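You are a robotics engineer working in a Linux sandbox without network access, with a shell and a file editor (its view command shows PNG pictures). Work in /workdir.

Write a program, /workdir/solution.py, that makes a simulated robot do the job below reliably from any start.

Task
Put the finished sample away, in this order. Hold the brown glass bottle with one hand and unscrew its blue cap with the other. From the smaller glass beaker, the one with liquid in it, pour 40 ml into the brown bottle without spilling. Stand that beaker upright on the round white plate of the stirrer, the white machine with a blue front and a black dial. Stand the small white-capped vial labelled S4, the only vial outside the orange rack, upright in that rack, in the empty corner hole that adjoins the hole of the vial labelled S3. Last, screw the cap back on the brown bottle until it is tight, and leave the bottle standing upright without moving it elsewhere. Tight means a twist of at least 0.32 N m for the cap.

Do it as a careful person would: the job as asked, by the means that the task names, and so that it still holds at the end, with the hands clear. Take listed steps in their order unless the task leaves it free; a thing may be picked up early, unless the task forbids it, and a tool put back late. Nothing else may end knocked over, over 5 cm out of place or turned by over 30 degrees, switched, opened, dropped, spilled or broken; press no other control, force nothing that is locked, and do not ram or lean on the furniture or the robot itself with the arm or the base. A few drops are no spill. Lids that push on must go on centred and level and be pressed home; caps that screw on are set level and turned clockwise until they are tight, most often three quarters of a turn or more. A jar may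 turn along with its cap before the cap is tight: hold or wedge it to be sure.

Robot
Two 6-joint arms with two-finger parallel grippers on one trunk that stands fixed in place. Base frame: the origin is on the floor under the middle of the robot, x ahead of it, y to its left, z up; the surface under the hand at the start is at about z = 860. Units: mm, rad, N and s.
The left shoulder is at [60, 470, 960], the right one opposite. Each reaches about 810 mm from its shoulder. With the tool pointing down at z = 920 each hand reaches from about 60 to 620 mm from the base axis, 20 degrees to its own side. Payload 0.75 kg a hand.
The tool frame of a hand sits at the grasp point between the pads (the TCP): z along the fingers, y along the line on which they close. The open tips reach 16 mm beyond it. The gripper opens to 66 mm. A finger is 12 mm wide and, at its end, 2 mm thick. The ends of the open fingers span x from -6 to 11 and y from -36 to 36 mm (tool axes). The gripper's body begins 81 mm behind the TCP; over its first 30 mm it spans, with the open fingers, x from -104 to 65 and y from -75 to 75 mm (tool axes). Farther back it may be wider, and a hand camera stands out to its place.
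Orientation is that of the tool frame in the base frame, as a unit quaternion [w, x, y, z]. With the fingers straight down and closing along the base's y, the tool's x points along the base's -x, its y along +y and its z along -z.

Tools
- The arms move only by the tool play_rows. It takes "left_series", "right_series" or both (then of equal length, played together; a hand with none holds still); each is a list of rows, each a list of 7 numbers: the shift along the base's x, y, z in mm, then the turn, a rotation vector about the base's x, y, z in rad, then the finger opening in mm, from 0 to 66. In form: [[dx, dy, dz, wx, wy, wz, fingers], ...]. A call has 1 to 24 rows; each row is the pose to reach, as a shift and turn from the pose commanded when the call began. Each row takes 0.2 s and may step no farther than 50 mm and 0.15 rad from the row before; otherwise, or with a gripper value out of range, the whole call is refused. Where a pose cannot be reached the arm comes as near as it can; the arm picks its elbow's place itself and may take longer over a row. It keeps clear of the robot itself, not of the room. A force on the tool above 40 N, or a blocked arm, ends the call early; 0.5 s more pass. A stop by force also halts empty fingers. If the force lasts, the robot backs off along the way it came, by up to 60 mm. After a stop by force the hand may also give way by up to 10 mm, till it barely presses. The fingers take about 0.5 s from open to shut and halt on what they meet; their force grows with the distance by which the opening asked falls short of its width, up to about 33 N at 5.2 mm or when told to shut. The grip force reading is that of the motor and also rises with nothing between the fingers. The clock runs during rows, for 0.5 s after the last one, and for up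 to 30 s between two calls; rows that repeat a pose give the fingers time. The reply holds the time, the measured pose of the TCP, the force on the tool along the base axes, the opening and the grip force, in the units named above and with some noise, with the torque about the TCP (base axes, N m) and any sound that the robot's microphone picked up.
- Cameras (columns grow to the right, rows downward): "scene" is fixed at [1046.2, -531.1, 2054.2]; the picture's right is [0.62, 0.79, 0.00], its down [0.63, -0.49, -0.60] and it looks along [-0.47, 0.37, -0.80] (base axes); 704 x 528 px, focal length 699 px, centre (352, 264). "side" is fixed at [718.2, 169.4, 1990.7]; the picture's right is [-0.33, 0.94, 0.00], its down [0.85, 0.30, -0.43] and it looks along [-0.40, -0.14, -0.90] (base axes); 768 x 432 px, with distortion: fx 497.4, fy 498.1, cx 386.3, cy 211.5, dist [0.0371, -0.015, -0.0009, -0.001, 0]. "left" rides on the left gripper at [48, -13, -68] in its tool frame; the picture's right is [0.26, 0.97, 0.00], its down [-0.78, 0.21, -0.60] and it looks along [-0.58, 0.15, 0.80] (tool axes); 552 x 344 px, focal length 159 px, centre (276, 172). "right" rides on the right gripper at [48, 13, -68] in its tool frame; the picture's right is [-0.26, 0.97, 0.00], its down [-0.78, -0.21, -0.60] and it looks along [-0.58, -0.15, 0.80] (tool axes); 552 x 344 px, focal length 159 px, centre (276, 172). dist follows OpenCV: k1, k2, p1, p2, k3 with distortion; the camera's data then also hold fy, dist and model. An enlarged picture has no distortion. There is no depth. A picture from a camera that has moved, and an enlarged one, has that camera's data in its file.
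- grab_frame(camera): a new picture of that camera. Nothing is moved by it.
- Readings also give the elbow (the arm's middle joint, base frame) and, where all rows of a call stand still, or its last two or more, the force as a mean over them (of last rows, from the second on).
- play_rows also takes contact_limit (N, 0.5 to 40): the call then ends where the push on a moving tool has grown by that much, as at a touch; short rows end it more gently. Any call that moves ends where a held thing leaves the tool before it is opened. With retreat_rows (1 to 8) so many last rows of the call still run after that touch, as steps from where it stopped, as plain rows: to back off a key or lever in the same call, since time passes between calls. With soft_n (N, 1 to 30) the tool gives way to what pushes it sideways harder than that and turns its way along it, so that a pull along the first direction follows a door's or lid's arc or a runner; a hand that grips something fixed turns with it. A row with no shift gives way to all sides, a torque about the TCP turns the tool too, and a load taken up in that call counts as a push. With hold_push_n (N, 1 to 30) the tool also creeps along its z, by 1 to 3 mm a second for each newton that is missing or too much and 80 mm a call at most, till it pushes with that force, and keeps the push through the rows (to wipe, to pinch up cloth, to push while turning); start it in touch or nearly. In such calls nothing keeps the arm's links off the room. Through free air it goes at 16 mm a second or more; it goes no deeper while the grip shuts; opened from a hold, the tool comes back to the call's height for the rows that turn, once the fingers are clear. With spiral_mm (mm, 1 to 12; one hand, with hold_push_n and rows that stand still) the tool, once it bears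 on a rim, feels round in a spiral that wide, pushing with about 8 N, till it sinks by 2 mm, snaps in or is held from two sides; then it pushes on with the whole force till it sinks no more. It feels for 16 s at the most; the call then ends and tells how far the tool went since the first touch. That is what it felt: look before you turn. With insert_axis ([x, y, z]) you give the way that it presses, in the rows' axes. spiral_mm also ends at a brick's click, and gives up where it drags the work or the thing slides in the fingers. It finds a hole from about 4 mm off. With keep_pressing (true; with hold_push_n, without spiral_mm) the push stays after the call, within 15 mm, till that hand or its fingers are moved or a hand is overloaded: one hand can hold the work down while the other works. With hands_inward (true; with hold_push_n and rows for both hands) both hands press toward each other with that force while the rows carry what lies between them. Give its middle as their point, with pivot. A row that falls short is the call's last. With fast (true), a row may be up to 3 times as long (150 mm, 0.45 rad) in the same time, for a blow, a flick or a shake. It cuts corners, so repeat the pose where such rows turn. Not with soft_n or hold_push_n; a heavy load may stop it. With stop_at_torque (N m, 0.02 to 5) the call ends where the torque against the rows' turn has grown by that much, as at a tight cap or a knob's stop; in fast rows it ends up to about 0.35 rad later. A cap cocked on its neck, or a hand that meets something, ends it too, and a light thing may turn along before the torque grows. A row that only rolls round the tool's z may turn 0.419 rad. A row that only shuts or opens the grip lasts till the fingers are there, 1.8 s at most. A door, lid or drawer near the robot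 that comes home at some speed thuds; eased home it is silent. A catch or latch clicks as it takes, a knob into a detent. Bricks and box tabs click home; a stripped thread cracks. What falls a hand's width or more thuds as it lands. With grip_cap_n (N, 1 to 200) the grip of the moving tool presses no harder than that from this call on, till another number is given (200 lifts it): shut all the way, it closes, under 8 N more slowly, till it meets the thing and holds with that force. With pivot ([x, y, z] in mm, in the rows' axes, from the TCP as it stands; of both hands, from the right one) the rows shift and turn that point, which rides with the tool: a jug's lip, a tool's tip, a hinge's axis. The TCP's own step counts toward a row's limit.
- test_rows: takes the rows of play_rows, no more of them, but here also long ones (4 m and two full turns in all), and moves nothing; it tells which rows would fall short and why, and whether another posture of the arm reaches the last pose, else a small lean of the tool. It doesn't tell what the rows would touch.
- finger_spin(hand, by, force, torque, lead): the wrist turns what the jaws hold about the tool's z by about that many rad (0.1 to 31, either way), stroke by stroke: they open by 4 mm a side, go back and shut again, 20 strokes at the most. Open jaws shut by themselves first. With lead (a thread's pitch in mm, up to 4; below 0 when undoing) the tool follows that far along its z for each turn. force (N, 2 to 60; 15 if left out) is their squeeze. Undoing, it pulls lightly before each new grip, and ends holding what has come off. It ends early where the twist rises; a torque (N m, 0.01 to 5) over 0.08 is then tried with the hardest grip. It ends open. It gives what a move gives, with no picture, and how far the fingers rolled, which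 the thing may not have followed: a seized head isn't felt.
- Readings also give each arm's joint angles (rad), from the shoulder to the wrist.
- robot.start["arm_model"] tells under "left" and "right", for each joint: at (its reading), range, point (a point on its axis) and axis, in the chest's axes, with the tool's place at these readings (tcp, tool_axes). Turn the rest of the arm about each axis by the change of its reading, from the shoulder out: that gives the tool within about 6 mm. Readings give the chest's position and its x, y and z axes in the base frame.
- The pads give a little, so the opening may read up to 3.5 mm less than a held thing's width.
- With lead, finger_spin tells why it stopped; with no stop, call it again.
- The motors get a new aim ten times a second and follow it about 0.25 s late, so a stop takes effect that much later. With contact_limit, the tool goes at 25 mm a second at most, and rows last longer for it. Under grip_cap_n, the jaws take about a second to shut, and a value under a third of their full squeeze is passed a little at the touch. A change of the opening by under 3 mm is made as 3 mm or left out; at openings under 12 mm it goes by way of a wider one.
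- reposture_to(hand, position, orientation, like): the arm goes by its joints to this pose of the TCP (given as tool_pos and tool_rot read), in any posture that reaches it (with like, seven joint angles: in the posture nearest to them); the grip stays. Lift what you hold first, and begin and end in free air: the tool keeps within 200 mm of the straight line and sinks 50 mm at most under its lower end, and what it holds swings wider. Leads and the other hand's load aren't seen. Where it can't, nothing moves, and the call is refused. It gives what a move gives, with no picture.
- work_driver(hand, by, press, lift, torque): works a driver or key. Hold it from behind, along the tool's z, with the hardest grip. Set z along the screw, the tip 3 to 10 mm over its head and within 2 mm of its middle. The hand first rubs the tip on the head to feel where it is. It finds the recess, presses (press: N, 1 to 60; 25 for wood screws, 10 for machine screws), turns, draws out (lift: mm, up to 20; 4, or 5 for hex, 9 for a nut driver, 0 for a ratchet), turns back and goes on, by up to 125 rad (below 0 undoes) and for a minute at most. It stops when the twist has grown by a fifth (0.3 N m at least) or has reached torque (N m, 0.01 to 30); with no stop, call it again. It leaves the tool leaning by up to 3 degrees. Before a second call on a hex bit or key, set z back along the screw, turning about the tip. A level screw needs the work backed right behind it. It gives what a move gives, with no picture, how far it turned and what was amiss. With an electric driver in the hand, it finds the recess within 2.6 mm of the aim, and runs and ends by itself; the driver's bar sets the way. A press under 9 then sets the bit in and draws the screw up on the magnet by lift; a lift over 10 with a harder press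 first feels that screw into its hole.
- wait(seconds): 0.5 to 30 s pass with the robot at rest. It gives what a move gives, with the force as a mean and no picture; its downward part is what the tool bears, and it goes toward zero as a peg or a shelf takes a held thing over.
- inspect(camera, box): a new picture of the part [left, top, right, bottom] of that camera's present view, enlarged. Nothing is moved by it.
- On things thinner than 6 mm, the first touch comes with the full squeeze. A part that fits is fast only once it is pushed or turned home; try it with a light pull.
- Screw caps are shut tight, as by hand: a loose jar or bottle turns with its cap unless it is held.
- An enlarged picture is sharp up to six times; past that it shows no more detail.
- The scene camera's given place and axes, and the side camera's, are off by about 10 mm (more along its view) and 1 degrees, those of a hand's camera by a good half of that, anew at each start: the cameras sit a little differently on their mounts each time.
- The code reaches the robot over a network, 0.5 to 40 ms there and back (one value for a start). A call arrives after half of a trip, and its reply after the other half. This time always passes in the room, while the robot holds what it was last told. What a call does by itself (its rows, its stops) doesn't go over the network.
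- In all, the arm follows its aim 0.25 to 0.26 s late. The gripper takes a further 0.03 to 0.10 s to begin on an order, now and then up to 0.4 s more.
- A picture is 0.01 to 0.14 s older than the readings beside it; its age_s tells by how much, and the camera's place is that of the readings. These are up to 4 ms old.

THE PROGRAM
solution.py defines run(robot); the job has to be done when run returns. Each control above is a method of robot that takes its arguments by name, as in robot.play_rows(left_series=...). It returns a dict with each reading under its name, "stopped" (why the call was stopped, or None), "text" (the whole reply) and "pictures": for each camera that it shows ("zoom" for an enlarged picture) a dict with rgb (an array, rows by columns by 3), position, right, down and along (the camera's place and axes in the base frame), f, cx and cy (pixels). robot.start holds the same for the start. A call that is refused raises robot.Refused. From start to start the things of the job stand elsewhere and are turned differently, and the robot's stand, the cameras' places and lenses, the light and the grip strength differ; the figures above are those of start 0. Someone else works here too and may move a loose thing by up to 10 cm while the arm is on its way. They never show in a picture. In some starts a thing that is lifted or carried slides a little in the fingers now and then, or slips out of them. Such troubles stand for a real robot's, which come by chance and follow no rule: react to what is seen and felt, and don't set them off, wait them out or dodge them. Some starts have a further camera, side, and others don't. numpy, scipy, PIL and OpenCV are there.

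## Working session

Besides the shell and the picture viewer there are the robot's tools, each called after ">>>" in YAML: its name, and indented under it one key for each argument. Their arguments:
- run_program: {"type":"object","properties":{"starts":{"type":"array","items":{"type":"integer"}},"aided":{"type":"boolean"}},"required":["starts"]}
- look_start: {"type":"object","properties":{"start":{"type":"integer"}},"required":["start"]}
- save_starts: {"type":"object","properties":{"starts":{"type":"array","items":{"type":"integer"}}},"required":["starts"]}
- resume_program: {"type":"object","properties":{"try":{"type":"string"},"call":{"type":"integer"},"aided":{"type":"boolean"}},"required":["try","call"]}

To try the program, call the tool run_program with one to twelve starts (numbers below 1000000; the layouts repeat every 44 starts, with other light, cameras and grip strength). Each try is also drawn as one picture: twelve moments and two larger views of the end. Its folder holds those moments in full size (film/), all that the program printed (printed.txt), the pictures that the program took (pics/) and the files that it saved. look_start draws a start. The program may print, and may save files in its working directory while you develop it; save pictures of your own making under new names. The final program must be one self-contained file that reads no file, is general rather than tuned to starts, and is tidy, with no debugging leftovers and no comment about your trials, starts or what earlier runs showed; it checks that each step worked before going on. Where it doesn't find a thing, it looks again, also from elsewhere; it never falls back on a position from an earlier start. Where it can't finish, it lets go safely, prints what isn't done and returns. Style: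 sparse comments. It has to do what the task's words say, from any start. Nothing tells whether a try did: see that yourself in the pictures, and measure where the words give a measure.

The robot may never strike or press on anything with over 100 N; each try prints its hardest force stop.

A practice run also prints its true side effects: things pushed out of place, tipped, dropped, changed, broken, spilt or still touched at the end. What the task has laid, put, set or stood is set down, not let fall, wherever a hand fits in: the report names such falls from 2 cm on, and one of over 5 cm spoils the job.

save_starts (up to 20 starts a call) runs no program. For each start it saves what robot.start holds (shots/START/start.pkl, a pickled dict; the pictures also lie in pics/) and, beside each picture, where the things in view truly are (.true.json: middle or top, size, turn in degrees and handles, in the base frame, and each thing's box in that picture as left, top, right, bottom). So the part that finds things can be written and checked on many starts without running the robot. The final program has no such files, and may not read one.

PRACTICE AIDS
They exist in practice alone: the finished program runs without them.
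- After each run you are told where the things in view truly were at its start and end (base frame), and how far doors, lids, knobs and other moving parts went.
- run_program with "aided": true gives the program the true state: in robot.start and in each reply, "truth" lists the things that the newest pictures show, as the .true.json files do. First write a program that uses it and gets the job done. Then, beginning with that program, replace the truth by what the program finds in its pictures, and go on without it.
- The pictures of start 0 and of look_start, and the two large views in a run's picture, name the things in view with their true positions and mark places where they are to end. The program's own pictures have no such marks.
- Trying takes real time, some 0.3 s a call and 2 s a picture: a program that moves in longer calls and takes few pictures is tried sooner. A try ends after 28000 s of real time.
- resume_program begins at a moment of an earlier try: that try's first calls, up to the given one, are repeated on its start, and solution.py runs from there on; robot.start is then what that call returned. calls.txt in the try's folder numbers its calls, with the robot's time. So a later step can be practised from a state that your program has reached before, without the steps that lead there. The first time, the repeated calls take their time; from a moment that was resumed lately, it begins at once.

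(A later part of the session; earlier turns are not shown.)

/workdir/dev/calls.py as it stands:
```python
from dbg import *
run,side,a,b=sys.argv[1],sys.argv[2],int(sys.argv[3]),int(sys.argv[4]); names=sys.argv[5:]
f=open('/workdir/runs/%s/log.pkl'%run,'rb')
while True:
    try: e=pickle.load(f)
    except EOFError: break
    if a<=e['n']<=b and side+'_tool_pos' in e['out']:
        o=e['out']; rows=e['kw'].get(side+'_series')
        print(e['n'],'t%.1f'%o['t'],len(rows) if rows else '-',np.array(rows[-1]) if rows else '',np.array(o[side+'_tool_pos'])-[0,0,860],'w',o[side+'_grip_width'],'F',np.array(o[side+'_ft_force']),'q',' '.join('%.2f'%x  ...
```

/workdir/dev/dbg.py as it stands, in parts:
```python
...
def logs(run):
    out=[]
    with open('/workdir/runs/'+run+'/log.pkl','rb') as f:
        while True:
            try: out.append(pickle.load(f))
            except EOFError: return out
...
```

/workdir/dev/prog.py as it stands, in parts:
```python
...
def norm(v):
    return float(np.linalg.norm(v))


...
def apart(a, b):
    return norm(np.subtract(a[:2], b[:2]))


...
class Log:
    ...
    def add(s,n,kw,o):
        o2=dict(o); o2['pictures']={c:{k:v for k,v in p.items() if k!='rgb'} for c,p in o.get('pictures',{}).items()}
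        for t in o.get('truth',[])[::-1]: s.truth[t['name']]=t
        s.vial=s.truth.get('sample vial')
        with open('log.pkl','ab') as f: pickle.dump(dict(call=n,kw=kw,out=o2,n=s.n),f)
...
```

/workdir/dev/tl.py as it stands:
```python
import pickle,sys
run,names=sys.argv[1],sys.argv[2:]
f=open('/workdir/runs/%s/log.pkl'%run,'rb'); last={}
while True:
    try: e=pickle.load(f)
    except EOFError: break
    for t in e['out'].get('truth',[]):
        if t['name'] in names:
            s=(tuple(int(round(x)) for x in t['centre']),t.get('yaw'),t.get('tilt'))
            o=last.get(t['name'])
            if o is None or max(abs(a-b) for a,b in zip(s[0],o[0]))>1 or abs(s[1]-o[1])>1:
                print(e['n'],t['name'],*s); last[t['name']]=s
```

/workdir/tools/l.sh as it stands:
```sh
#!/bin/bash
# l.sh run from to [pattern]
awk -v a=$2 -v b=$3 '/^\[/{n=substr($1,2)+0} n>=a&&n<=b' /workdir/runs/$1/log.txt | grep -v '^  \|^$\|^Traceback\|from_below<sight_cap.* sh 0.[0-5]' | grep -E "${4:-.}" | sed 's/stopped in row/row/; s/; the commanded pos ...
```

>>> run_program:
  starts: [36,37,38,39,40,41,42,72]
  aided: true

```text
start 36: the program ran to its end; ended at 696 s after 380 calls; force stops 0; side effects: none; picture: runs/055_start36/film.png
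truly, at the start (base frame, mm): lab bottle middle [342.0, -143.0, 928.0], turned 50.0 degrees; small beaker middle [313.0, -295.0, 896.0], turned 21.0 degrees; stirrer plate top [650.0, -220.0, 930.0], turned -90.0 degrees; sample vial middle [350.0, 0.0, 888.0], turned -90.0 degrees; vial rack back third hole top [533.0, 34.0, 864.0], turned -87.0 degrees; cap middle [342.0, -143.0, 989.0], turned 50.0 degrees; fluorescence detector zero key middle [551.0, 540.0, 992.0], slid to -0.0 (shut 0.0, open 1.0); fluorescence detector read key middle [551.0, 540.0, 961.0], slid to -0.0 (shut 0.0, open 1.0); fluorescence detector ok key middle [550.0, 568.0, 953.0], slid to -0.0 (shut 0.0, open 1.0); medium beaker middle [485.0, -210.0, 907.0], turned -70.0 degrees; cell lid middle [644.0, 411.0, 1059.0], turned to -0.0 degrees (shut 0.0, open 120.0); sponge middle [475.0, -350.0, 873.0]; stirrer dial middle [536.0, -259.0, 894.0], turned to 0.0 degrees (shut 0.0, open 180.0); bottle cap middle [600.0, -95.0, 1023.0], turned -90.0 degrees; mixer cup middle [580.0, -430.0, 951.0], slid to -0.0 (shut 0.0, open 4.0); measuring cylinder middle [490.0, -540.0, 985.0], turned -90.0 degrees
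truly, at the end (base frame, mm): lab bottle middle [340.0, -143.0, 928.0], turned 40.0 degrees; small beaker middle [651.0, -219.0, 966.0], turned 9.0 degrees; stirrer plate top [650.0, -220.0, 930.0], turned -90.0 degrees; sample vial middle [536.0, 32.0, 892.0], turned -76.0 degrees; vial rack back third hole top [533.0, 34.0, 864.0], turned -87.0 degrees; measuring cylinder middle [490.0, -540.0, 985.0], turned -90.0 degrees; fluorescence detector zero key middle [551.0, 540.0, 992.0], slid to -0.0 (shut 0.0, open 1.0); fluorescence detector read key middle [551.0, 540.0, 961.0], slid to -0.0 (shut 0.0, open 1.0); cap middle [340.0, -143.0, 989.0], turned -31.0 degrees; mixer cup middle [580.0, -430.0, 951.0], slid to -0.0 (shut 0.0, open 4.0); sponge middle [475.0, -350.0, 873.0]; fluorescence detector ok key middle [550.0, 568.0, 953.0], slid to -0.0 (shut 0.0, open 1.0); cell lid middle [644.0, 411.0, 1059.0], turned to -0.0 degrees (shut 0.0, open 120.0); vortex mixer middle [580.0, -430.0, 899.0], turned -95.0 degrees; medium beaker middle [485.0, -210.0, 907.0], turned -70.0 degrees; stirrer dial middle [536.0, -259.0, 894.0], turned to 0.0 degrees (shut 0.0, open 180.0)
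truly, parts that move: fluorescence detector zero key slides from 0 (shut) to 1 (open) mm: -0 at the start, -0 to -0 on the way, -0 at the end; fluorescence detector read key slides from 0 (shut) to 1 (open) mm: -0 at the start, -0 to -0 on the way, -0 at the end; fluorescence detector ok key slides from 0 (shut) to 1 (open) mm: -0 at the start, -0 to -0 on the way, -0 at the end; cell lid turns from 0 (shut) to 120 (open) degrees: -0 at the start, -0 to -0 on the way, -0 at the end; stirrer dial turns from 0 (shut) to 180 (open) degrees: 0 at the start, 0 to 0 on the way, 0 at the end; mixer cup slides from 0 (shut) to 4 (open) mm: -0 at the start, -0 to -0 on the way, -0 at the end; spare eject button slides from 0 (shut) to 2 (open) mm: -0 at the start, -0 to -0 on the way, -0 at the end; spare computer power button slides from 0 (shut) to 2 (open) mm: -0 at the start, -0 to -0 on the way, -0 at the end
Poured 40.2 ml.
searched brown bottle 277
DONE [56.3, 16.1] 0.65 7.8

start 37: the program ran to its end; ended at 610 s after 345 calls; force stops 0; side effects: reagent tipped; reagent was pushed out of place; reagent is still touched; picture: runs/055_start37/film.png
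truly, at the start (base frame, mm): lab bottle middle [348.0, -92.0, 928.0], turned 3.0 degrees; small beaker middle [436.0, -285.0, 896.0], turned 29.0 degrees; stirrer plate top [700.0, -220.0, 930.0], turned -90.0 degrees; sample vial middle [400.0, 0.0, 888.0], turned -90.0 degrees; vial rack back third hole top [583.0, 34.0, 864.0], turned -87.0 degrees; cap middle [348.0, -92.0, 989.0], turned 3.0 degrees; fluorescence detector zero key middle [601.0, 540.0, 992.0], slid to -0.0 (shut 0.0, open 1.0); vial cap middle [400.0, 0.0, 914.0], turned -90.0 degrees; fluorescence detector read key middle [601.0, 540.0, 961.0], slid to -0.0 (shut 0.0, open 1.0); fluorescence detector ok key middle [600.0, 568.0, 953.0], slid to -0.0 (shut 0.0, open 1.0); cell lid middle [694.0, 411.0, 1059.0], turned to -0.0 degrees (shut 0.0, open 120.0); medium beaker middle [535.0, -210.0, 907.0], turned -70.0 degrees; glass syringe middle [537.0, 274.0, 865.0], turned 86.0 degrees; bottle cap middle [650.0, -95.0, 1023.0], turned -90.0 degrees; vial cap middle [541.0, 32.0, 918.0], turned -84.0 degrees; stir bar middle [538.0, -111.0, 864.0], turned -70.0 degrees
truly, at the end (base frame, mm): lab bottle middle [181.0, -346.0, 873.0], turned -59.0 degrees; small beaker middle [437.0, -284.0, 896.0], turned 28.0 degrees; stirrer plate top [700.0, -220.0, 930.0], turned -90.0 degrees; sample vial middle [400.0, 0.0, 888.0], turned -90.0 degrees; vial rack back third hole top [583.0, 34.0, 864.0], turned -87.0 degrees; cap middle [361.0, -458.0, 873.0], turned -20.0 degrees; measuring cylinder middle [540.0, -540.0, 985.0], turned -90.0 degrees; fluorescence detector zero key middle [601.0, 540.0, 992.0], slid to -0.0 (shut 0.0, open 1.0); sponge middle [525.0, -350.0, 873.0]; fluorescence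 detector read key middle [601.0, 540.0, 961.0], slid to -0.0 (shut 0.0, open 1.0); mixer cup middle [630.0, -430.0, 951.0], slid to -0.0 (shut 0.0, open 4.0); fluorescence detector ok key middle [600.0, 568.0, 953.0], slid to -0.0 (shut 0.0, open 1.0); cell lid middle [694.0, 411.0, 1059.0], turned to -0.0 degrees (shut 0.0, open 120.0); medium beaker middle [535.0, -210.0, 907.0], turned -70.0 degrees; glass syringe middle [537.0, 274.0, 865.0], turned 86.0 degrees; vortex mixer middle [630.0, -430.0, 899.0], turned -95.0 degrees
truly, parts that move: fluorescence detector zero key slides from 0 (shut) to 1 (open) mm: -0 at the start, -0 to -0 on the way, -0 at the end; fluorescence detector read key slides from 0 (shut) to 1 (open) mm: -0 at the start, -0 to -0 on the way, -0 at the end; fluorescence detector ok key slides from 0 (shut) to 1 (open) mm: -0 at the start, -0 to -0 on the way, -0 at the end; cell lid turns from 0 (shut) to 120 (open) degrees: -0 at the start, -0 to -0 on the way, -0 at the end; mixer cup slides from 0 (shut) to 4 (open) mm: -0 at the start, -0 to -0 on the way, -0 at the end; stirrer dial turns from 0 (shut) to 180 (open) degrees: 0 at the start, 0 to 0 on the way, 0 at the end; spare eject button slides from 0 (shut) to 2 (open) mm: -0 at the start, -0 to -0 on the way, -0 at the end; spare computer power button slides from 0 (shut) to 2 (open) mm: -0 at the start, -0 to -0 on the way, -0 at the end
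FAIL pour 157 Failed('the bottle is not seen under the beaker')
FAIL pour 216 Failed('the brown bottle is not to be found')
FAIL pour 257 Failed('the brown bottle is not to be found')
FAIL pour 298 Failed('the brown bottle is not to be found')
FAIL pour 341 Failed('the brown bottle is not to be found')

start 38: the program ran to its end; ended at 696 s after 373 calls; force stops 0; side effects: none; picture: runs/055_start38/film.png
truly, at the start (base frame, mm): lab bottle middle [388.0, -103.0, 928.0], turned 50.0 degrees; small beaker middle [435.0, -264.0, 896.0], turned 106.0 degrees; stirrer plate top [700.0, -170.0, 930.0], turned -90.0 degrees; sample vial middle [400.0, 50.0, 888.0], turned -90.0 degrees; vial rack back third hole top [583.0, 84.0, 864.0], turned -87.0 degrees; cap middle [388.0, -103.0, 989.0], turned 50.0 degrees; fluorescence detector zero key middle [601.0, 590.0, 992.0], slid to -0.0 (shut 0.0, open 1.0); vial cap middle [400.0, 50.0, 914.0], turned -90.0 degrees; fluorescence detector read key middle [601.0, 590.0, 961.0], slid to -0.0 (shut 0.0, open 1.0); fluorescence detector ok key middle [600.0, 618.0, 953.0], slid to -0.0 (shut 0.0, open 1.0); cell lid middle [694.0, 461.0, 1059.0], turned to -0.0 degrees (shut 0.0, open 120.0); glass syringe middle [537.0, 324.0, 865.0], turned 86.0 degrees; medium beaker middle [535.0, -160.0, 907.0], turned -70.0 degrees; sealed reference cell middle [608.0, 339.0, 891.0], turned -94.0 degrees; sealed reference cell middle [606.0, 313.0, 891.0], turned -94.0 degrees; syringe plunger middle [531.0, 246.0, 865.0], slid to -0.0 (shut 0.0, open 60.0)
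truly, at the end (base frame, mm): lab bottle middle [387.0, -102.0, 928.0], turned 45.0 degrees; small beaker middle [699.0, -171.0, 966.0], turned 103.0 degrees; stirrer plate top [700.0, -170.0, 930.0], turned -90.0 degrees; sample vial middle [583.0, 82.0, 892.0], turned -76.0 degrees; vial rack back third hole top [583.0, 84.0, 864.0], turned -87.0 degrees; measuring cylinder middle [540.0, -490.0, 985.0], turned -90.0 degrees; fluorescence detector zero key middle [601.0, 590.0, 992.0], slid to -0.0 (shut 0.0, open 1.0); cap middle [387.0, -102.0, 989.0], turned -15.0 degrees; sponge middle [525.0, -300.0, 873.0]; mixer cup middle [630.0, -380.0, 951.0], slid to -0.0 (shut 0.0, open 4.0); fluorescence detector read key middle [601.0, 590.0, 961.0], slid to -0.0 (shut 0.0, open 1.0); glass syringe middle [537.0, 324.0, 865.0], turned 86.0 degrees; weighing dish middle [538.0, -585.0, 871.0], turned -90.0 degrees; jar lid middle [535.0, -670.0, 929.0], turned -100.0 degrees; cell lid middle [694.0, 461.0, 1059.0], turned to -0.0 degrees (shut 0.0, open 120.0); fluorescence detector ok key middle [600.0, 618.0, 953.0], slid to -0.0 (shut 0.0, open 1.0)
truly, parts that move: fluorescence detector zero key slides from 0 (shut) to 1 (open) mm: -0 at the start, -0 to -0 on the way, -0 at the end; fluorescence detector read key slides from 0 (shut) to 1 (open) mm: -0 at the start, -0 to -0 on the way, -0 at the end; fluorescence detector ok key slides from 0 (shut) to 1 (open) mm: -0 at the start, -0 to -0 on the way, -0 at the end; cell lid turns from 0 (shut) to 120 (open) degrees: -0 at the start, -0 to -0 on the way, -0 at the end; syringe plunger slides from 0 (shut) to 60 (open) mm: -0 at the start, -0 to -0 on the way, -0 at the end; mixer cup slides from 0 (shut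) to 4 (open) mm: -0 at the start, -0 to -0 on the way, -0 at the end; stirrer dial turns from 0 (shut) to 180 (open) degrees: 0 at the start, 0 to 0 on the way, 0 at the end; spare disc tray slides from 0 (shut) to 140 (open) mm: 0 at the start, 0 to 0 on the way, 0 at the end
Poured 40.9 ml.
DONE [57.2, 16.3] 1.02 7.8

start 39: the program ran to its end; ended at 839 s after 439 calls; force stops 0; side effects: none; picture: runs/055_start39/film.png
truly, at the start (base frame, mm): lab bottle middle [394.0, -67.0, 928.0], turned -160.0 degrees; small beaker middle [380.0, -207.0, 896.0], turned -38.0 degrees; stirrer plate top [700.0, -120.0, 930.0], turned -90.0 degrees; sample vial middle [400.0, 100.0, 888.0], turned -90.0 degrees; vial rack back third hole top [583.0, 134.0, 864.0], turned -87.0 degrees; measuring cylinder middle [540.0, -440.0, 985.0], turned -90.0 degrees; jar lid middle [535.0, -620.0, 929.0], turned -100.0 degrees; weighing dish middle [538.0, -535.0, 871.0], turned -90.0 degrees; fluorescence detector zero key middle [601.0, 641.0, 992.0], slid to -0.0 (shut 0.0, open 1.0); salt jar middle [535.0, -620.0, 896.0], turned -100.0 degrees; glass syringe middle [537.0, 374.0, 865.0], turned 86.0 degrees; fluorescence detector read key middle [601.0, 641.0, 961.0], slid to -0.0 (shut 0.0, open 1.0); bottle cap middle [560.0, -735.0, 983.0], turned -80.0 degrees; cell lid middle [694.0, 511.0, 1059.0], turned to -0.0 degrees (shut 0.0, open 120.0); syringe plunger middle [531.0, 296.0, 865.0], slid to -0.0 (shut 0.0, open 60.0); mixer cup middle [630.0, -330.0, 951.0], slid to -0.0 (shut 0.0, open 4.0)
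truly, at the end (base frame, mm): lab bottle middle [390.0, -63.0, 928.0], turned -165.0 degrees; small beaker middle [698.0, -119.0, 966.0], turned -45.0 degrees; stirrer plate top [700.0, -120.0, 930.0], turned -90.0 degrees; sample vial middle [584.0, 134.0, 892.0], turned -76.0 degrees; vial rack back third hole top [583.0, 134.0, 864.0], turned -87.0 degrees; measuring cylinder middle [540.0, -440.0, 985.0], turned -90.0 degrees; jar lid middle [535.0, -620.0, 929.0], turned -100.0 degrees; glass syringe middle [537.0, 374.0, 865.0], turned 86.0 degrees; weighing dish middle [538.0, -535.0, 871.0], turned -90.0 degrees; syringe plunger middle [531.0, 296.0, 865.0], slid to -0.0 (shut 0.0, open 60.0); vial cap middle [537.0, 216.0, 918.0], turned -100.0 degrees; mixer cup middle [630.0, -330.0, 951.0], slid to -0.0 (shut 0.0, open 4.0); salt jar middle [535.0, -620.0, 896.0], turned -100.0 degrees; fluorescence detector zero key middle [601.0, 641.0, 992.0], slid to -0.0 (shut 0.0, open 1.0); sponge middle [525.0, -250.0, 873.0]; sealed reference cell middle [608.0, 389.0, 891.0], turned -94.0 degrees
truly, parts that move: fluorescence detector zero key slides from 0 (shut) to 1 (open) mm: -0 at the start, -0 to -0 on the way, -0 at the end; fluorescence detector read key slides from 0 (shut) to 1 (open) mm: -0 at the start, -0 to -0 on the way, -0 at the end; cell lid turns from 0 (shut) to 120 (open) degrees: -0 at the start, -0 to -0 on the way, -0 at the end; syringe plunger slides from 0 (shut) to 60 (open) mm: -0 at the start, -0 to -0 on the way, -0 at the end; mixer cup slides from 0 (shut) to 4 (open) mm: -0 at the start, -0 to -0 on the way, -0 at the end; tare key slides from 0 (shut) to 2 (open) mm: -0 at the start, -0 to -0 on the way, -0 at the end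; fluorescence detector ok key slides from 0 (shut) to 1 (open) mm: -0 at the start, -0 to -0 on the way, -0 at the end; stirrer dial turns from 0 (shut) to 180 (open) degrees: 0 at the start, 0 to 0 on the way, 0 at the end
Poured 38.4 ml.
DONE [55.0, 17.3, 16.6] 0.82 7.6

start 40: the program ran to its end; ended at 792 s after 407 calls; force stops 0; side effects: none; picture: runs/055_start40/film.png
truly, at the start (base frame, mm): lab bottle middle [393.0, -50.0, 928.0], turned 99.0 degrees; small beaker middle [373.0, -190.0, 896.0], turned -172.0 degrees; stirrer plate top [700.0, -120.0, 930.0], turned -90.0 degrees; sample vial middle [400.0, 100.0, 888.0], turned -90.0 degrees; vial rack back third hole top [583.0, 134.0, 864.0], turned -87.0 degrees; cap middle [393.0, -50.0, 989.0], turned 99.0 degrees; fluorescence detector zero key middle [601.0, 640.0, 992.0], slid to -0.0 (shut 0.0, open 1.0); glass syringe middle [537.0, 374.0, 865.0], turned 86.0 degrees; fluorescence detector read key middle [601.0, 640.0, 961.0], slid to -0.0 (shut 0.0, open 1.0); vial cap middle [400.0, 100.0, 914.0], turned -90.0 degrees; cell lid middle [694.0, 511.0, 1059.0], turned to -0.0 degrees (shut 0.0, open 120.0); syringe plunger middle [531.0, 296.0, 865.0], slid to -0.0 (shut 0.0, open 60.0); sealed reference cell middle [608.0, 389.0, 891.0], turned -94.0 degrees; medium beaker middle [535.0, -110.0, 907.0], turned -70.0 degrees; fluorescence detector ok key middle [600.0, 668.0, 953.0], slid to -0.0 (shut 0.0, open 1.0); sealed reference cell middle [606.0, 363.0, 891.0], turned -94.0 degrees
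truly, at the end (base frame, mm): lab bottle middle [391.0, -48.0, 928.0], turned 98.0 degrees; small beaker middle [701.0, -119.0, 966.0], turned 170.0 degrees; stirrer plate top [700.0, -120.0, 930.0], turned -90.0 degrees; sample vial middle [584.0, 132.0, 892.0], turned -76.0 degrees; vial rack back third hole top [583.0, 134.0, 864.0], turned -87.0 degrees; measuring cylinder middle [540.0, -440.0, 985.0], turned -90.0 degrees; jar lid middle [535.0, -620.0, 929.0], turned -100.0 degrees; weighing dish middle [538.0, -535.0, 871.0], turned -90.0 degrees; glass syringe middle [537.0, 374.0, 865.0], turned 86.0 degrees; mixer cup middle [630.0, -330.0, 951.0], slid to -0.0 (shut 0.0, open 4.0); sponge middle [525.0, -250.0, 873.0]; salt jar middle [535.0, -620.0, 896.0], turned -100.0 degrees; syringe plunger middle [531.0, 296.0, 865.0], slid to -0.0 (shut 0.0, open 60.0); fluorescence detector zero key middle [601.0, 640.0, 992.0], slid to -0.0 (shut 0.0, open 1.0); vial cap middle [537.0, 216.0, 918.0], turned -100.0 degrees; sealed reference cell middle [608.0, 389.0, 891.0], turned -94.0 degrees
truly, parts that move: fluorescence detector zero key slides from 0 (shut) to 1 (open) mm: -0 at the start, -0 to -0 on the way, -0 at the end; fluorescence detector read key slides from 0 (shut) to 1 (open) mm: -0 at the start, -0 to -0 on the way, -0 at the end; cell lid turns from 0 (shut) to 120 (open) degrees: -0 at the start, -0 to -0 on the way, -0 at the end; syringe plunger slides from 0 (shut) to 60 (open) mm: -0 at the start, -0 to -0 on the way, -0 at the end; fluorescence detector ok key slides from 0 (shut) to 1 (open) mm: -0 at the start, -0 to -0 on the way, -0 at the end; mixer cup slides from 0 (shut) to 4 (open) mm: -0 at the start, -0 to -0 on the way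, -0 at the end; stirrer dial turns from 0 (shut) to 180 (open) degrees: 0 at the start, 0 to 0 on the way, 0 at the end; spare eject button slides from 0 (shut) to 2 (open) mm: -0 at the start, -0 to -0 on the way, -0 at the end
Poured 40.5 ml.
DONE [56.5, 16.0] 0.78 7.8

start 41: the program ran to its end; ended at 696 s after 369 calls; force stops 0; side effects: none; picture: runs/055_start41/film.png
truly, at the start (base frame, mm): lab bottle middle [372.0, -98.0, 928.0], turned -25.0 degrees; small beaker middle [406.0, -291.0, 896.0], turned 21.0 degrees; stirrer plate top [700.0, -220.0, 930.0], turned -90.0 degrees; sample vial middle [400.0, 0.0, 888.0], turned -90.0 degrees; vial rack back third hole top [583.0, 34.0, 864.0], turned -87.0 degrees; cap middle [372.0, -98.0, 989.0], turned -25.0 degrees; fluorescence detector zero key middle [601.0, 541.0, 992.0], slid to -0.0 (shut 0.0, open 1.0); fluorescence detector ex key middle [600.0, 560.0, 999.0], slid to -0.0 (shut 0.0, open 1.0); fluorescence detector read key middle [601.0, 541.0, 961.0], slid to -0.0 (shut 0.0, open 1.0); fluorescence detector ok key middle [600.0, 569.0, 953.0], slid to -0.0 (shut 0.0, open 1.0); vial cap middle [400.0, 0.0, 914.0], turned -90.0 degrees; medium beaker middle [535.0, -210.0, 907.0], turned -70.0 degrees; cell lid middle [694.0, 411.0, 1059.0], turned to -0.0 degrees (shut 0.0, open 120.0); glass syringe middle [537.0, 274.0, 865.0], turned 86.0 degrees; sponge middle [525.0, -350.0, 873.0]; bottle cap middle [650.0, -95.0, 1023.0], turned -90.0 degrees
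truly, at the end (base frame, mm): lab bottle middle [335.0, -56.0, 928.0], turned -26.0 degrees; small beaker middle [698.0, -220.0, 966.0], turned 10.0 degrees; stirrer plate top [700.0, -220.0, 930.0], turned -90.0 degrees; sample vial middle [585.0, 33.0, 892.0], turned -48.0 degrees; vial rack back third hole top [583.0, 34.0, 864.0], turned -87.0 degrees; measuring cylinder middle [540.0, -540.0, 985.0], turned -90.0 degrees; fluorescence detector zero key middle [601.0, 541.0, 992.0], slid to -0.0 (shut 0.0, open 1.0); fluorescence detector ex key middle [600.0, 560.0, 999.0], slid to -0.0 (shut 0.0, open 1.0); sponge middle [525.0, -350.0, 873.0]; fluorescence detector read key middle [601.0, 541.0, 961.0], slid to -0.0 (shut 0.0, open 1.0); mixer cup middle [630.0, -430.0, 951.0], slid to -0.0 (shut 0.0, open 4.0); fluorescence detector ok key middle [600.0, 569.0, 953.0], slid to -0.0 (shut 0.0, open 1.0); medium beaker middle [535.0, -210.0, 907.0], turned -70.0 degrees; cell lid middle [694.0, 411.0, 1059.0], turned to -0.0 degrees (shut 0.0, open 120.0); cap middle [335.0, -56.0, 989.0], turned -63.0 degrees; vortex mixer middle [630.0, -430.0, 899.0], turned -95.0 degrees
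truly, parts that move: fluorescence detector zero key slides from 0 (shut) to 1 (open) mm: -0 at the start, -0 to -0 on the way, -0 at the end; fluorescence detector ex key slides from 0 (shut) to 1 (open) mm: -0 at the start, -0 to -0 on the way, -0 at the end; fluorescence detector read key slides from 0 (shut) to 1 (open) mm: -0 at the start, -0 to -0 on the way, -0 at the end; fluorescence detector ok key slides from 0 (shut) to 1 (open) mm: -0 at the start, -0 to -0 on the way, -0 at the end; cell lid turns from 0 (shut) to 120 (open) degrees: -0 at the start, -0 to -0 on the way, -0 at the end; stirrer dial turns from 0 (shut) to 180 (open) degrees: 0 at the start, 0 to 0 on the way, 0 at the end; mixer cup slides from 0 (shut) to 4 (open) mm: -0 at the start, -0 to -0 on the way, -0 at the end; spare eject button slides from 0 (shut) to 2 (open) mm: -0 at the start, -0 to -0 on the way, -0 at the end
searched brown bottle 132
Poured 39.1 ml.
DONE [58.2, 19.1] 0.91 7.5

start 42: the program ran to its end; ended at 691 s after 375 calls; force stops 0; side effects: none; picture: runs/055_start42/film.png
truly, at the start (base frame, mm): lab bottle middle [352.0, -61.0, 928.0], turned 25.0 degrees; small beaker middle [422.0, -186.0, 896.0], turned 66.0 degrees; stirrer plate top [700.0, -120.0, 930.0], turned -90.0 degrees; sample vial middle [400.0, 100.0, 888.0], turned -90.0 degrees; vial rack back third hole top [583.0, 134.0, 864.0], turned -87.0 degrees; cap middle [352.0, -61.0, 989.0], turned 25.0 degrees; fluorescence detector zero key middle [601.0, 641.0, 992.0], slid to -0.0 (shut 0.0, open 1.0); medium beaker middle [535.0, -110.0, 907.0], turned -70.0 degrees; glass syringe middle [537.0, 374.0, 865.0], turned 86.0 degrees; fluorescence detector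 read key middle [601.0, 641.0, 961.0], slid to -0.0 (shut 0.0, open 1.0); sponge middle [525.0, -250.0, 873.0]; cell lid middle [694.0, 511.0, 1059.0], turned to -0.0 degrees (shut 0.0, open 120.0); syringe plunger middle [531.0, 296.0, 865.0], slid to -0.0 (shut 0.0, open 60.0); vial cap middle [400.0, 100.0, 914.0], turned -90.0 degrees; fluorescence detector ok key middle [600.0, 669.0, 953.0], slid to -0.0 (shut 0.0, open 1.0); sealed reference cell middle [608.0, 389.0, 891.0], turned -94.0 degrees
truly, at the end (base frame, mm): lab bottle middle [349.0, -60.0, 928.0], turned 17.0 degrees; small beaker middle [696.0, -121.0, 966.0], turned 58.0 degrees; stirrer plate top [700.0, -120.0, 930.0], turned -90.0 degrees; sample vial middle [583.0, 133.0, 892.0], turned -75.0 degrees; vial rack back third hole top [583.0, 134.0, 864.0], turned -87.0 degrees; measuring cylinder middle [540.0, -440.0, 985.0], turned -90.0 degrees; jar lid middle [535.0, -620.0, 929.0], turned -100.0 degrees; glass syringe middle [537.0, 374.0, 865.0], turned 86.0 degrees; weighing dish middle [538.0, -535.0, 871.0], turned -90.0 degrees; syringe plunger middle [531.0, 296.0, 865.0], slid to -0.0 (shut 0.0, open 60.0); vial cap middle [537.0, 216.0, 918.0], turned -100.0 degrees; fluorescence detector zero key middle [601.0, 641.0, 992.0], slid to -0.0 (shut 0.0, open 1.0); sealed reference cell middle [608.0, 389.0, 891.0], turned -94.0 degrees; mixer cup middle [630.0, -330.0, 951.0], slid to -0.0 (shut 0.0, open 4.0); salt jar middle [535.0, -620.0, 896.0], turned -100.0 degrees; sealed reference cell middle [606.0, 363.0, 891.0], turned -94.0 degrees
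truly, parts that move: fluorescence detector zero key slides from 0 (shut) to 1 (open) mm: -0 at the start, -0 to -0 on the way, -0 at the end; fluorescence detector read key slides from 0 (shut) to 1 (open) mm: -0 at the start, -0 to -0 on the way, -0 at the end; cell lid turns from 0 (shut) to 120 (open) degrees: -0 at the start, -0 to -0 on the way, -0 at the end; syringe plunger slides from 0 (shut) to 60 (open) mm: -0 at the start, -0 to -0 on the way, -0 at the end; fluorescence detector ok key slides from 0 (shut) to 1 (open) mm: -0 at the start, -0 to -0 on the way, -0 at the end; stirrer dial turns from 0 (shut) to 180 (open) degrees: 0 at the start, 0 to 0 on the way, 0 at the end; mixer cup slides from 0 (shut) to 4 (open) mm: -0 at the start, -0 to -0 on the way, -0 at the end; spare eject button slides from 0 (shut) to 2 (open) mm: -0 at the start, -0 to -0 on the way, -0 at the end
Poured 40.4 ml.
DONE [57.7, 17.3] 0.97 7.5

start 72: the program ran to its end; ended at 933 s after 510 calls; force stops 0; side effects: none; picture: runs/055_start72/film.png
truly, at the start (base frame, mm): lab bottle middle [319.0, -211.0, 928.0], turned 177.0 degrees; small beaker middle [350.0, -299.0, 896.0], turned -90.0 degrees; stirrer plate top [650.0, -220.0, 930.0], turned -90.0 degrees; sample vial middle [350.0, 0.0, 888.0], turned -90.0 degrees; vial rack back third hole top [533.0, 34.0, 864.0], turned -87.0 degrees; cap middle [319.0, -211.0, 989.0], turned 177.0 degrees; fluorescence detector zero key middle [551.0, 541.0, 992.0], slid to -0.0 (shut 0.0, open 1.0); fluorescence detector read key middle [551.0, 541.0, 961.0], slid to -0.0 (shut 0.0, open 1.0); fluorescence detector ok key middle [550.0, 569.0, 953.0], slid to -0.0 (shut 0.0, open 1.0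); cell lid middle [644.0, 411.0, 1059.0], turned to -0.0 degrees (shut 0.0, open 120.0); medium beaker middle [485.0, -210.0, 907.0], turned -70.0 degrees; sponge middle [475.0, -350.0, 873.0]; measuring cylinder middle [490.0, -540.0, 985.0], turned -90.0 degrees; stirrer dial middle [536.0, -259.0, 894.0], turned to 0.0 degrees (shut 0.0, open 180.0); mixer cup middle [580.0, -430.0, 951.0], slid to -0.0 (shut 0.0, open 4.0); glass syringe middle [487.0, 274.0, 865.0], turned 86.0 degrees
truly, at the end (base frame, mm): lab bottle middle [322.0, -210.0, 928.0], turned -173.0 degrees; small beaker middle [650.0, -217.0, 966.0], turned -141.0 degrees; stirrer plate top [650.0, -220.0, 930.0], turned -90.0 degrees; sample vial middle [533.0, 32.0, 892.0], turned -75.0 degrees; vial rack back third hole top [533.0, 34.0, 864.0], turned -87.0 degrees; cap middle [322.0, -210.0, 989.0], turned 23.0 degrees; measuring cylinder middle [490.0, -540.0, 985.0], turned -90.0 degrees; fluorescence detector zero key middle [551.0, 541.0, 992.0], slid to -0.0 (shut 0.0, open 1.0); mixer cup middle [580.0, -430.0, 951.0], slid to -0.0 (shut 0.0, open 4.0); sponge middle [475.0, -350.0, 873.0]; fluorescence detector read key middle [551.0, 541.0, 961.0], slid to -0.0 (shut 0.0, open 1.0); fluorescence detector ok key middle [550.0, 569.0, 953.0], slid to -0.0 (shut 0.0, open 1.0); cell lid middle [644.0, 411.0, 1059.0], turned to -0.0 degrees (shut 0.0, open 120.0); vortex mixer middle [580.0, -430.0, 899.0], turned -95.0 degrees; medium beaker middle [485.0, -210.0, 907.0], turned -70.0 degrees; stirrer dial middle [536.0, -259.0, 894.0], turned to 0.0 degrees (shut 0.0, open 180.0)
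truly, parts that move: fluorescence detector zero key slides from 0 (shut) to 1 (open) mm: -0 at the start, -0 to -0 on the way, -0 at the end; fluorescence detector read key slides from 0 (shut) to 1 (open) mm: -0 at the start, -0 to -0 on the way, -0 at the end; fluorescence detector ok key slides from 0 (shut) to 1 (open) mm: -0 at the start, -0 to -0 on the way, -0 at the end; cell lid turns from 0 (shut) to 120 (open) degrees: -0 at the start, -0 to -0 on the way, -0 at the end; stirrer dial turns from 0 (shut) to 180 (open) degrees: 0 at the start, 0 to 0 on the way, 0 at the end; mixer cup slides from 0 (shut) to 4 (open) mm: -0 at the start, -0 to -0 on the way, -0 at the end; spare eject button slides from 0 (shut) to 2 (open) mm: -0 at the start, -0 to -0 on the way, -0 at the end; spare computer power button slides from 0 (shut) to 2 (open) mm: -0 at the start, -0 to -0 on the way, -0 at the end
FAIL pour 182 Failed('the right hand finds no free way')
Poured 38.6 ml.
DONE [58.7, 25.1, 25.2, 20.6, 20.1] 1.35 9.6
```

```bash
cd /workdir; W=200 tools/l.sh 055_start37 118 170; cd dev; python3 tl.py 055_start37 'lab bottle' | head -20;  python3 calls.py 055_start37 right 124 160 'lab bottle'
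```

```text
[133 t287] fit Bottle confirm<confirm<g sh 0.67 [352.3 -90.3 0.3] moved [2.6 1.3 0.3] tilt0.0 err [3.3 0.7 0.3]
[133 t287] Bottle.confirm True False blue -29.84
[133 t287] ===== 2 pour
[135 t288] fit Bottle confirm<confirm<g sh 0.70 [352.3 -90.6 0.2] moved [0. -0.3 0.2] tilt0.0 err [3.3 0.4 0.2]
[135 t288] Bottle.confirm True False blue -30.45
[138 t292] fit Beaker confirm<inspect<measure sh 0.62 [440.5 -284.8 -0.4] moved [2.5 0.2 -0.4] tilt0.0 err [4.5 0.2 -0.4]
[140 t294] fit Beaker confirm<inspect<measure sh 0.56 [439.2 -285.8 2.1] moved [-1.3 -1. 2.1] tilt0.0 err [3.2 -0.8 2.1]
[141 t294] fit Beaker confirm<measure<g sh 0.68 [438.3 -283.9 1.7] moved [-0.9 1.9 1.7] tilt0.0 err [2.3 1.1 1.7]
[141 t294] Beaker.content 56.76
[141 t294] fit Beaker confirm<measure<g sh 0.62 [440.5 -284.8 -0.4] moved [2.2 -0.9 -0.4] tilt0.0 err [4.5 0.2 -0.4]
[141 t294] Beaker.content 59.41
[141 t294] fit Beaker confirm<measure<g sh 0.56 [439.2 -285.8 2.1] moved [-1.3 -1. 2.1] tilt0.0 err [3.2 -0.8 2.1]
[141 t294] Beaker.content 56.43
[141 t294] Pouring.measure 56.76
[141 t294] Pouring.plan_pour 0.45 0.25 1.31 spout 3.67
[145 t301] fit Beaker confirm<lift<pour sh 0.54 [441.4 -286.1 0.5] moved [2.2 -0.3 0.5] tilt0.0 err [5.4 -1.1 0.5]
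[150 t310] shut right small beaker 50.20 [441.3 -285.9 37.9]
[152 t312] review Beaker lift<pour same err [5.8 -0.8 1.5] tilt 0.11 0
[155 t317] review Beaker tip<g same err [3.5 2. 0.1] tilt 29.06 29
[156 t317] fit Bottle check_bottle<tip<g sh 0.01 [361.1 -93.1 0.2] moved [8.7 -2.5 0.1] tilt0.0 err [104.1 51.9 32.2]
[157 t317] fit Bottle check_bottle<tip<g sh 0.02 [355. -93.6 0.2] moved [2.7 -2.9 0. ] tilt0.0 err [101. 57.4 33.2]
[157 t317] Traceback (most recent call last):
<run_path>.Failed: the bottle is not seen under the beaker
[164 t329] review Beaker put<set_aside same err [6. -0.4 1.6] tilt 0.26 0
0 lab bottle (348, -92, 928) 3.0 0
124 lab bottle (349, -91, 928) 6.0 0
137 lab bottle (360, -145, 928) 7.0 0
154 lab bottle (309, -131, 930) 11.0 42
156 lab bottle (257, -145, 896) -106.0 90
157 lab bottle (254, -151, 895) -110.0 93
158 lab bottle (184, -285, 869) 59.0 104
159 lab bottle (181, -346, 873) -59.0 47
124 t270.5 -  [ 315.1 -429.1  292.4] w 66.0 F [8.1 0.4 8.9] q 0.15 -0.54 1.80 0.01 1.49 -0.04  ([349.0, -91.0, 928.0], 6.0, 0)
125 t271.2 -  [ 315.1 -429.1  292.3] w 66.0 F [ 8.9 -0.5  8.8] q 0.15 -0.54 1.80 0.01 1.49 -0.04  ([349.0, -91.0, 928.0], 6.0, 0)
126 t272.6 -  [ 314.9 -429.   291.9] w 66.0 F [7.3 0.4 8.8] q 0.15 -0.54 1.81 0.01 1.49 -0.04  ([349.0, -91.0, 928.0], 6.0, 0)
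127 t274.1 -  [ 314.8 -429.   291.7] w 66.0 F [ 6.5 -0.2  6.9] q 0.15 -0.54 1.81 0.01 1.49 -0.04  ([349.0, -91.0, 928.0], 6.0, 0)
128 t276.4 -  [ 314.7 -429.   291.5] w 66.0 F [ 5.7 -0.4  5.3] q 0.15 -0.54 1.81 0.01 1.49 -0.04  ([349.0, -91.0, 928.0], 6.0, 0)
129 t278.1 -  [ 314.6 -429.   291.4] w 66.0 F [6.  0.7 5.4] q 0.15 -0.54 1.81 0.01 1.49 -0.04  ([349.0, -91.0, 928.0], 6.0, 0)
130 t279.7 -  [ 314.5 -429.   291.4] w 66.0 F [5.9 0.9 5.3] q 0.15 -0.54 1.81 0.01 1.49 -0.04  ([349.0, -91.0, 928.0], 6.0, 0)
131 t283.6 -  [ 314.3 -429.1  291.6] w 66.0 F [ 4.9 -0.2  3.5] q 0.15 -0.54 1.81 0.01 1.49 -0.04  ([349.0, -91.0, 928.0], 6.0, 0)
132 t287.0 14 [ -7.2 283.3 -98.9   0.1  -0.2   0.8  66. ] [ 306.1 -148.3  197.4] w 66.0 F [2.6 0.7 8.5] q 0.91 -0.24 1.98 0.01 0.73 -0.04  ([349.0, -91.0, 928.0], 6.0, 0)
134 t288.2 3 [ 2.6  4.2  6.   0.  -0.  -0.  66. ] [ 307.1 -146.   196.9] w 66.0 F [ -6.7 -10.5  -7.7] q 0.92 -0.23 1.97 0.01 0.73 -0.04  ([349.0, -91.0, 928.0], 6.0, 0)
136 t289.0 1 [ 0.  0.  0.  0.  0.  0. 66.] [ 307.2 -145.8  197.2] w 66.0 F [ -5.8 -10.4  -7.1] q 0.92 -0.23 1.97 0.01 0.73 -0.04  ([349.0, -91.0, 928.0], 6.0, 0)
137 t291.5 10 [ 139.3 -136.4  -74.9   -0.4    0.4   -0.5   66. ] [ 443.3 -280.3  125.2] w 66.0 F [-15.1  -7.5  -6. ] q 0.46 0.17 1.60 0.01 1.25 -0.03  ([360.0, -145.0, 928.0], 7.0, 0)
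139 t293.7 8 [-54.9 -26.6  -8.2   0.2  -0.4   0.   66. ] [ 391.2 -305.4  112.9] w 66.0 F [12.8  7.5  3.5] q 0.46 -0.23 2.23 0.00 0.56 -0.02  ([360.0, -145.0, 928.0], 7.0, 0)
142 t296.5 8 [-9.4 -7.7 22.6  0.2 -0.4 -0.  66. ] [ 383.3 -313.   135.8] w 66.0 F [13.8  5.   1.5] q 0.45 -0.41 2.50 0.00 0.08 -0.02  ([360.0, -145.0, 928.0], 7.0, 0)
143 t298.4 7 [ -0.5   1.3 -72.4  -0.    0.    0.   66. ] [ 382.7 -311.3   71.2] w 66.0 F [1.  2.6 9.6] q 0.46 -0.22 2.61 -0.02 -0.20 -0.01  ([360.0, -145.0, 928.0], 7.0, 0)
144 t300.9 -  [ 382.2 -311.5   70.5] w 66.0 F [-0.1  1.8  8. ] q 0.45 -0.22 2.61 -0.02 -0.20 -0.01  ([360.0, -145.0, 928.0], 7.0, 0)
146 t302.7 6 [ 21.7   5.7 -18.5   0.   -0.   -0.   66. ] [ 398.9 -308.2   47.7] w 66.0 F [-10.8  -2.7   3.3] q 0.44 -0.09 2.58 -0.01 -0.30 -0.02  ([360.0, -145.0, 928.0], 7.0, 0)
147 t305.0 9 [40.8 21.7 -9.6  0.  -0.   0.  66. ] [ 440.7 -287.6   37.4] w 66.0 F [-11.9  -6.    4.1] q 0.45 0.08 2.44 0.01 -0.34 -0.04  ([360.0, -145.0, 928.0], 7.0, 0)
148 t306.9 7 [-5.1 -1.1 -1.  -0.  -0.   0.  66. ] [ 439.7 -286.1   37.4] w 66.0 F [4.4 2.9 2.9] q 0.45 0.08 2.44 0.02 -0.35 -0.04  ([360.0, -145.0, 928.0], 7.0, 0)
149 t308.9 7 [-0.3 -1.7  0.1  0.  -0.  -0.  66. ] [ 438.8 -286.8   37. ] w 66.0 F [6.6 5.  2.2] q 0.45 0.08 2.45 0.01 -0.35 -0.03  ([360.0, -145.0, 928.0], 7.0, 0)
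150 t310.2 3 [0. 0. 0. 0. 0. 0. 0.] [ 438.6 -286.9   37.1] w 50.2 F [5.6 5.6 2.1] q 0.45 0.08 2.45 -0.02 -0.36 -0.01  ([360.0, -145.0, 928.0], 7.0, 0)
151 t312.1 7 [ 4.3  0.4 52.8  0.  -0.  -0.   0. ] [ 439.  -289.7   77.1] w 50.2 F [ -1.3   0.  -12.8] q 0.44 -0.05 2.42 -0.03 -0.20 -0.00  ([360.0, -145.0, 928.0], 7.0, 0)
153 t314.3 6 [-2.1 -0.9 61.1  0.  -0.   0.   0. ] [ 439.8 -289.2  135.7] w 50.2 F [  0.   -0.2 -12.2] q 0.44 -0.20 2.32 0.07 0.04 -0.10  ([360.0, -145.0, 928.0], 7.0, 0)
154 t317.4 13 [-101.9  156.4   14.8   -0.5    0.3    0.6    0. ] [ 339.1 -133.7  163.6] w 50.2 F [ -8.2 -11.8  -7.6] q 0.88 -0.04 1.81 0.01 0.87 -0.29  ([309.0, -131.0, 930.0], 11.0, 42)
158 t319.1 -  [ 339.3 -133.3  164.1] w 50.2 F [ -6.6 -10.4  -7.2] q 0.88 -0.04 1.81 0.01 0.87 -0.29  ([184.0, -285.0, 869.0], 59.0, 104)
159 t319.8 -  [ 339.4 -133.1  164.4] w 50.2 F [ -8.3 -10.2  -7. ] q 0.88 -0.04 1.81 0.01 0.87 -0.29  ([181.0, -346.0, 873.0], -59.0, 47)
160 t321.6 6 [-1.7 -1.9 46.6  0.  -0.   0.   0. ] [ 338.7 -133.4  196.1] w 50.2 F [ -0.3  -0.4 -11.8] q 0.88 -0.05 1.72 0.01 0.98 -0.29  ([181.0, -346.0, 873.0], -59.0, 47)
```

```bash
cd /workdir/dev; cat > moved.py <<'E'
from dbg import *
for d in sorted(glob.glob('/workdir/runs/0[2-9]*_start*')):
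    if not os.path.exists(d+'/log.pkl'): continue
    try: L=logs(os.path.basename(d))
    except Exception as e: continue
    last={}; out=[]; hands=None
    for e in L:
        o=e['out']
        if 'left_tool_pos' in o: 
            prev=hands; hands=[(np.array(o[s+'_tool_pos']),o[s+'_grip_width']) for s in ('left','right')]
        seen=set()
        for t in o.get('truth',[]):
            n=t['name']
            if n in seen or n not in ('lab bottle','small beaker','sample vial','cap','medium beaker','vial rack back third hole','sponge','measuring cylinder'): continue
            seen.add(n); c=np.array(t.get('centre',t.get('top')),float)
            if n in last and apart(c,last[n])>15 and abs(c[2]-last[n][2])<3 and not any(norm(h-c)<70 and w<60 for h,w in hands) and not (n=='cap' and c[2]>950): out.append('%d %s %s->%s'%(e['n'],n,last[n][:2],c[:2]))
            last[n]=c
    if out: print(os.path.basename(d),*out[:4],sep=' | ')
E
python3 moved.py; cd ..; W=200 tools/l.sh 055_start36 255 290; W=200 tools/l.sh 055_start72 140 260 'review|Pouring|TIGHT|Failed|check'
```

```text
025_start26 | 95 lab bottle [ 398. -188.]->[ 384. -164.]
025_start9 | 74 lab bottle [362. -53.]->[357. -28.]
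031_start119 | 201 medium beaker [ 535. -210.]->[ 544. -184.] | 217 medium beaker [ 544. -184.]->[ 546. -244.] | 249 medium beaker [ 546. -244.]->[ 552. -228.] | 264 medium beaker [ 552. -228.]->[ 545. -249.]
031_start94 | 163 medium beaker [ 535. -210.]->[ 547. -184.]
037_start88 | 137 lab bottle [ 475. -236.]->[ 496. -238.] | 137 medium beaker [ 543. -209.]->[ 559. -205.]
045_start10 | 130 lab bottle [ 317. -108.]->[ 303. -159.]
050_start24 | 130 lab bottle [ 365. -111.]->[406. -76.] | 132 lab bottle [406. -76.]->[439. -46.]
050_start28 | 180 lab bottle [ 319. -205.]->[ 299. -189.]
050_start29 | 130 lab bottle [ 425. -119.]->[ 368. -166.]
055_start37 | 137 lab bottle [349. -91.]->[ 360. -145.] | 154 lab bottle [ 360. -145.]->[ 309. -131.]
055_start41 | 124 lab bottle [371. -98.]->[336. -58.]
[255 t484] ===== 5 close
[257 t487] fit Bottle confirm<confirm<g sh 0.64 [342.3 -146.1 0.8] moved [-0.3 0.1 0.8] tilt0.0 err [0.3 -3.1 0.8]
[257 t487] Bottle.confirm True False blue -25.11
[259 t490] fit Cap confirm<inspect<look_at sh 0.99 [343.8 -459.2 -1.5] moved [1.2 0.4 -1.5] tilt0.0 err [-2.2 -3.2 -1.5]
[264 t501] fit Bottle confirm<confirm<g sh 0.71 [340.4 -146.5 1.5] moved [-2. -0.4 1.5] tilt0.0 err [-1.6 -3.5 1.5]
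[264 t501] Bottle.confirm True False blue -29.65
[268 t508] fit Bottle confirm<confirm<g sh 0.74 [347.3 -155.3 7.2] moved [7. -8.9 7.2] tilt0.0 err [5.3 -12.3 7.2]
[268 t508] Bottle.confirm False False blue -28.42
[277 t520] Job.search brown bottle [339.9 -148.5 860. ]
[279 t523] fit Bottle confirm<confirm<g sh 0.67 [340.6 -146.3 1.4] moved [0.7 2.2 1.4] tilt0.0 err [-1.4 -3.3 1.4]
[279 t523] Bottle.confirm True False blue -28.90
[283 t529] fit Bottle confirm<confirm<g sh 0.73 [347.9 -155.1 6.5] moved [7.3 -8.8 6.5] tilt0.0 err [5.9 -12.1 6.5]
[283 t529] Bottle.confirm True False blue -29.66
[290 t542] shut left brown bottle 51.90 [345.7 -152.4 109.8]
[143 t297] review Beaker tip<g same err [-9.7 -3.2 3.1] tilt 29.46 28
[144 t297] fit Bottle check_bottle<tip<g sh 0.43 [313.5 -211.3 0. ] moved [0.1 0.3 0.4] tilt0.0 err [-7.5 -2.3 0. ]
[146 t300] review Beaker tip<g same err [-9.6 -1.9 2.8] tilt 52.22 51
[148 t302] review Beaker tip<g same err [-9.1 -1.5 3.3] tilt 52.41 51
[152 t318] Pouring.tip 52.26 75.32 74.18
[155 t324] review Beaker put<pour NEW turn [0.7 -5. 0. ] foot [-5.1 -0.1 0.5] err [-13.8 -1.9 3. ] tilt 4.12 2
[172 t350] Pouring.measure 25.11
[172 t350] Pouring.plan_pour 0.69 -0.25 0.55 spout 1.48
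[182 t368] review Beaker lift<pour NEW turn [0.3 -2.6 0. ] foot [-2. 0.1 6. ] err [-10.8 -5.1 16.5] tilt 2.77 9
<run_path>.Failed: the right hand finds no free way
[188 t376] review Beaker put<set_aside NEW turn [-0. -10. 0.] foot [2.8 0.5 18.1] err [-11. -2.5 3.4] tilt 7.52 7
[212 t411] Pouring.measure 25.17
[212 t411] Pouring.plan_pour 0.55 0.00 0.80 spout 1.48
[223 t430] review Beaker lift<pour same err [-10. -1.7 2.5] tilt 0.13 0
[227 t437] review Beaker tip<g same err [-8.2 -0.9 -0.6] tilt 29.45 26
[228 t437] fit Bottle check_bottle<tip<g sh 0.43 [313.8 -211.2 -0.7] moved [0.7 0.5 -0.1] tilt0.0 err [-7.2 -2.2 -0.7]
[230 t440] review Beaker tip<g NEW turn [0.3 -8.1 0. ] foot [-2.6 0.1 2. ] err [-8.9 -0.8 2.9] tilt 58.62 60
[233 t445] review Beaker tip<g same err [-9. -0.6 2.6] tilt 67.01 68
[236 t458] Pouring.tip 66.96 76.13 74.71
[241 t467] review Beaker put<pour same err [-7.7 -8.8 5.6] tilt 0.41 2
[260 t497] Pouring.measure 20.61
[260 t497] Pouring.plan_pour 0.71 -0.25 0.55 spout 1.31
```

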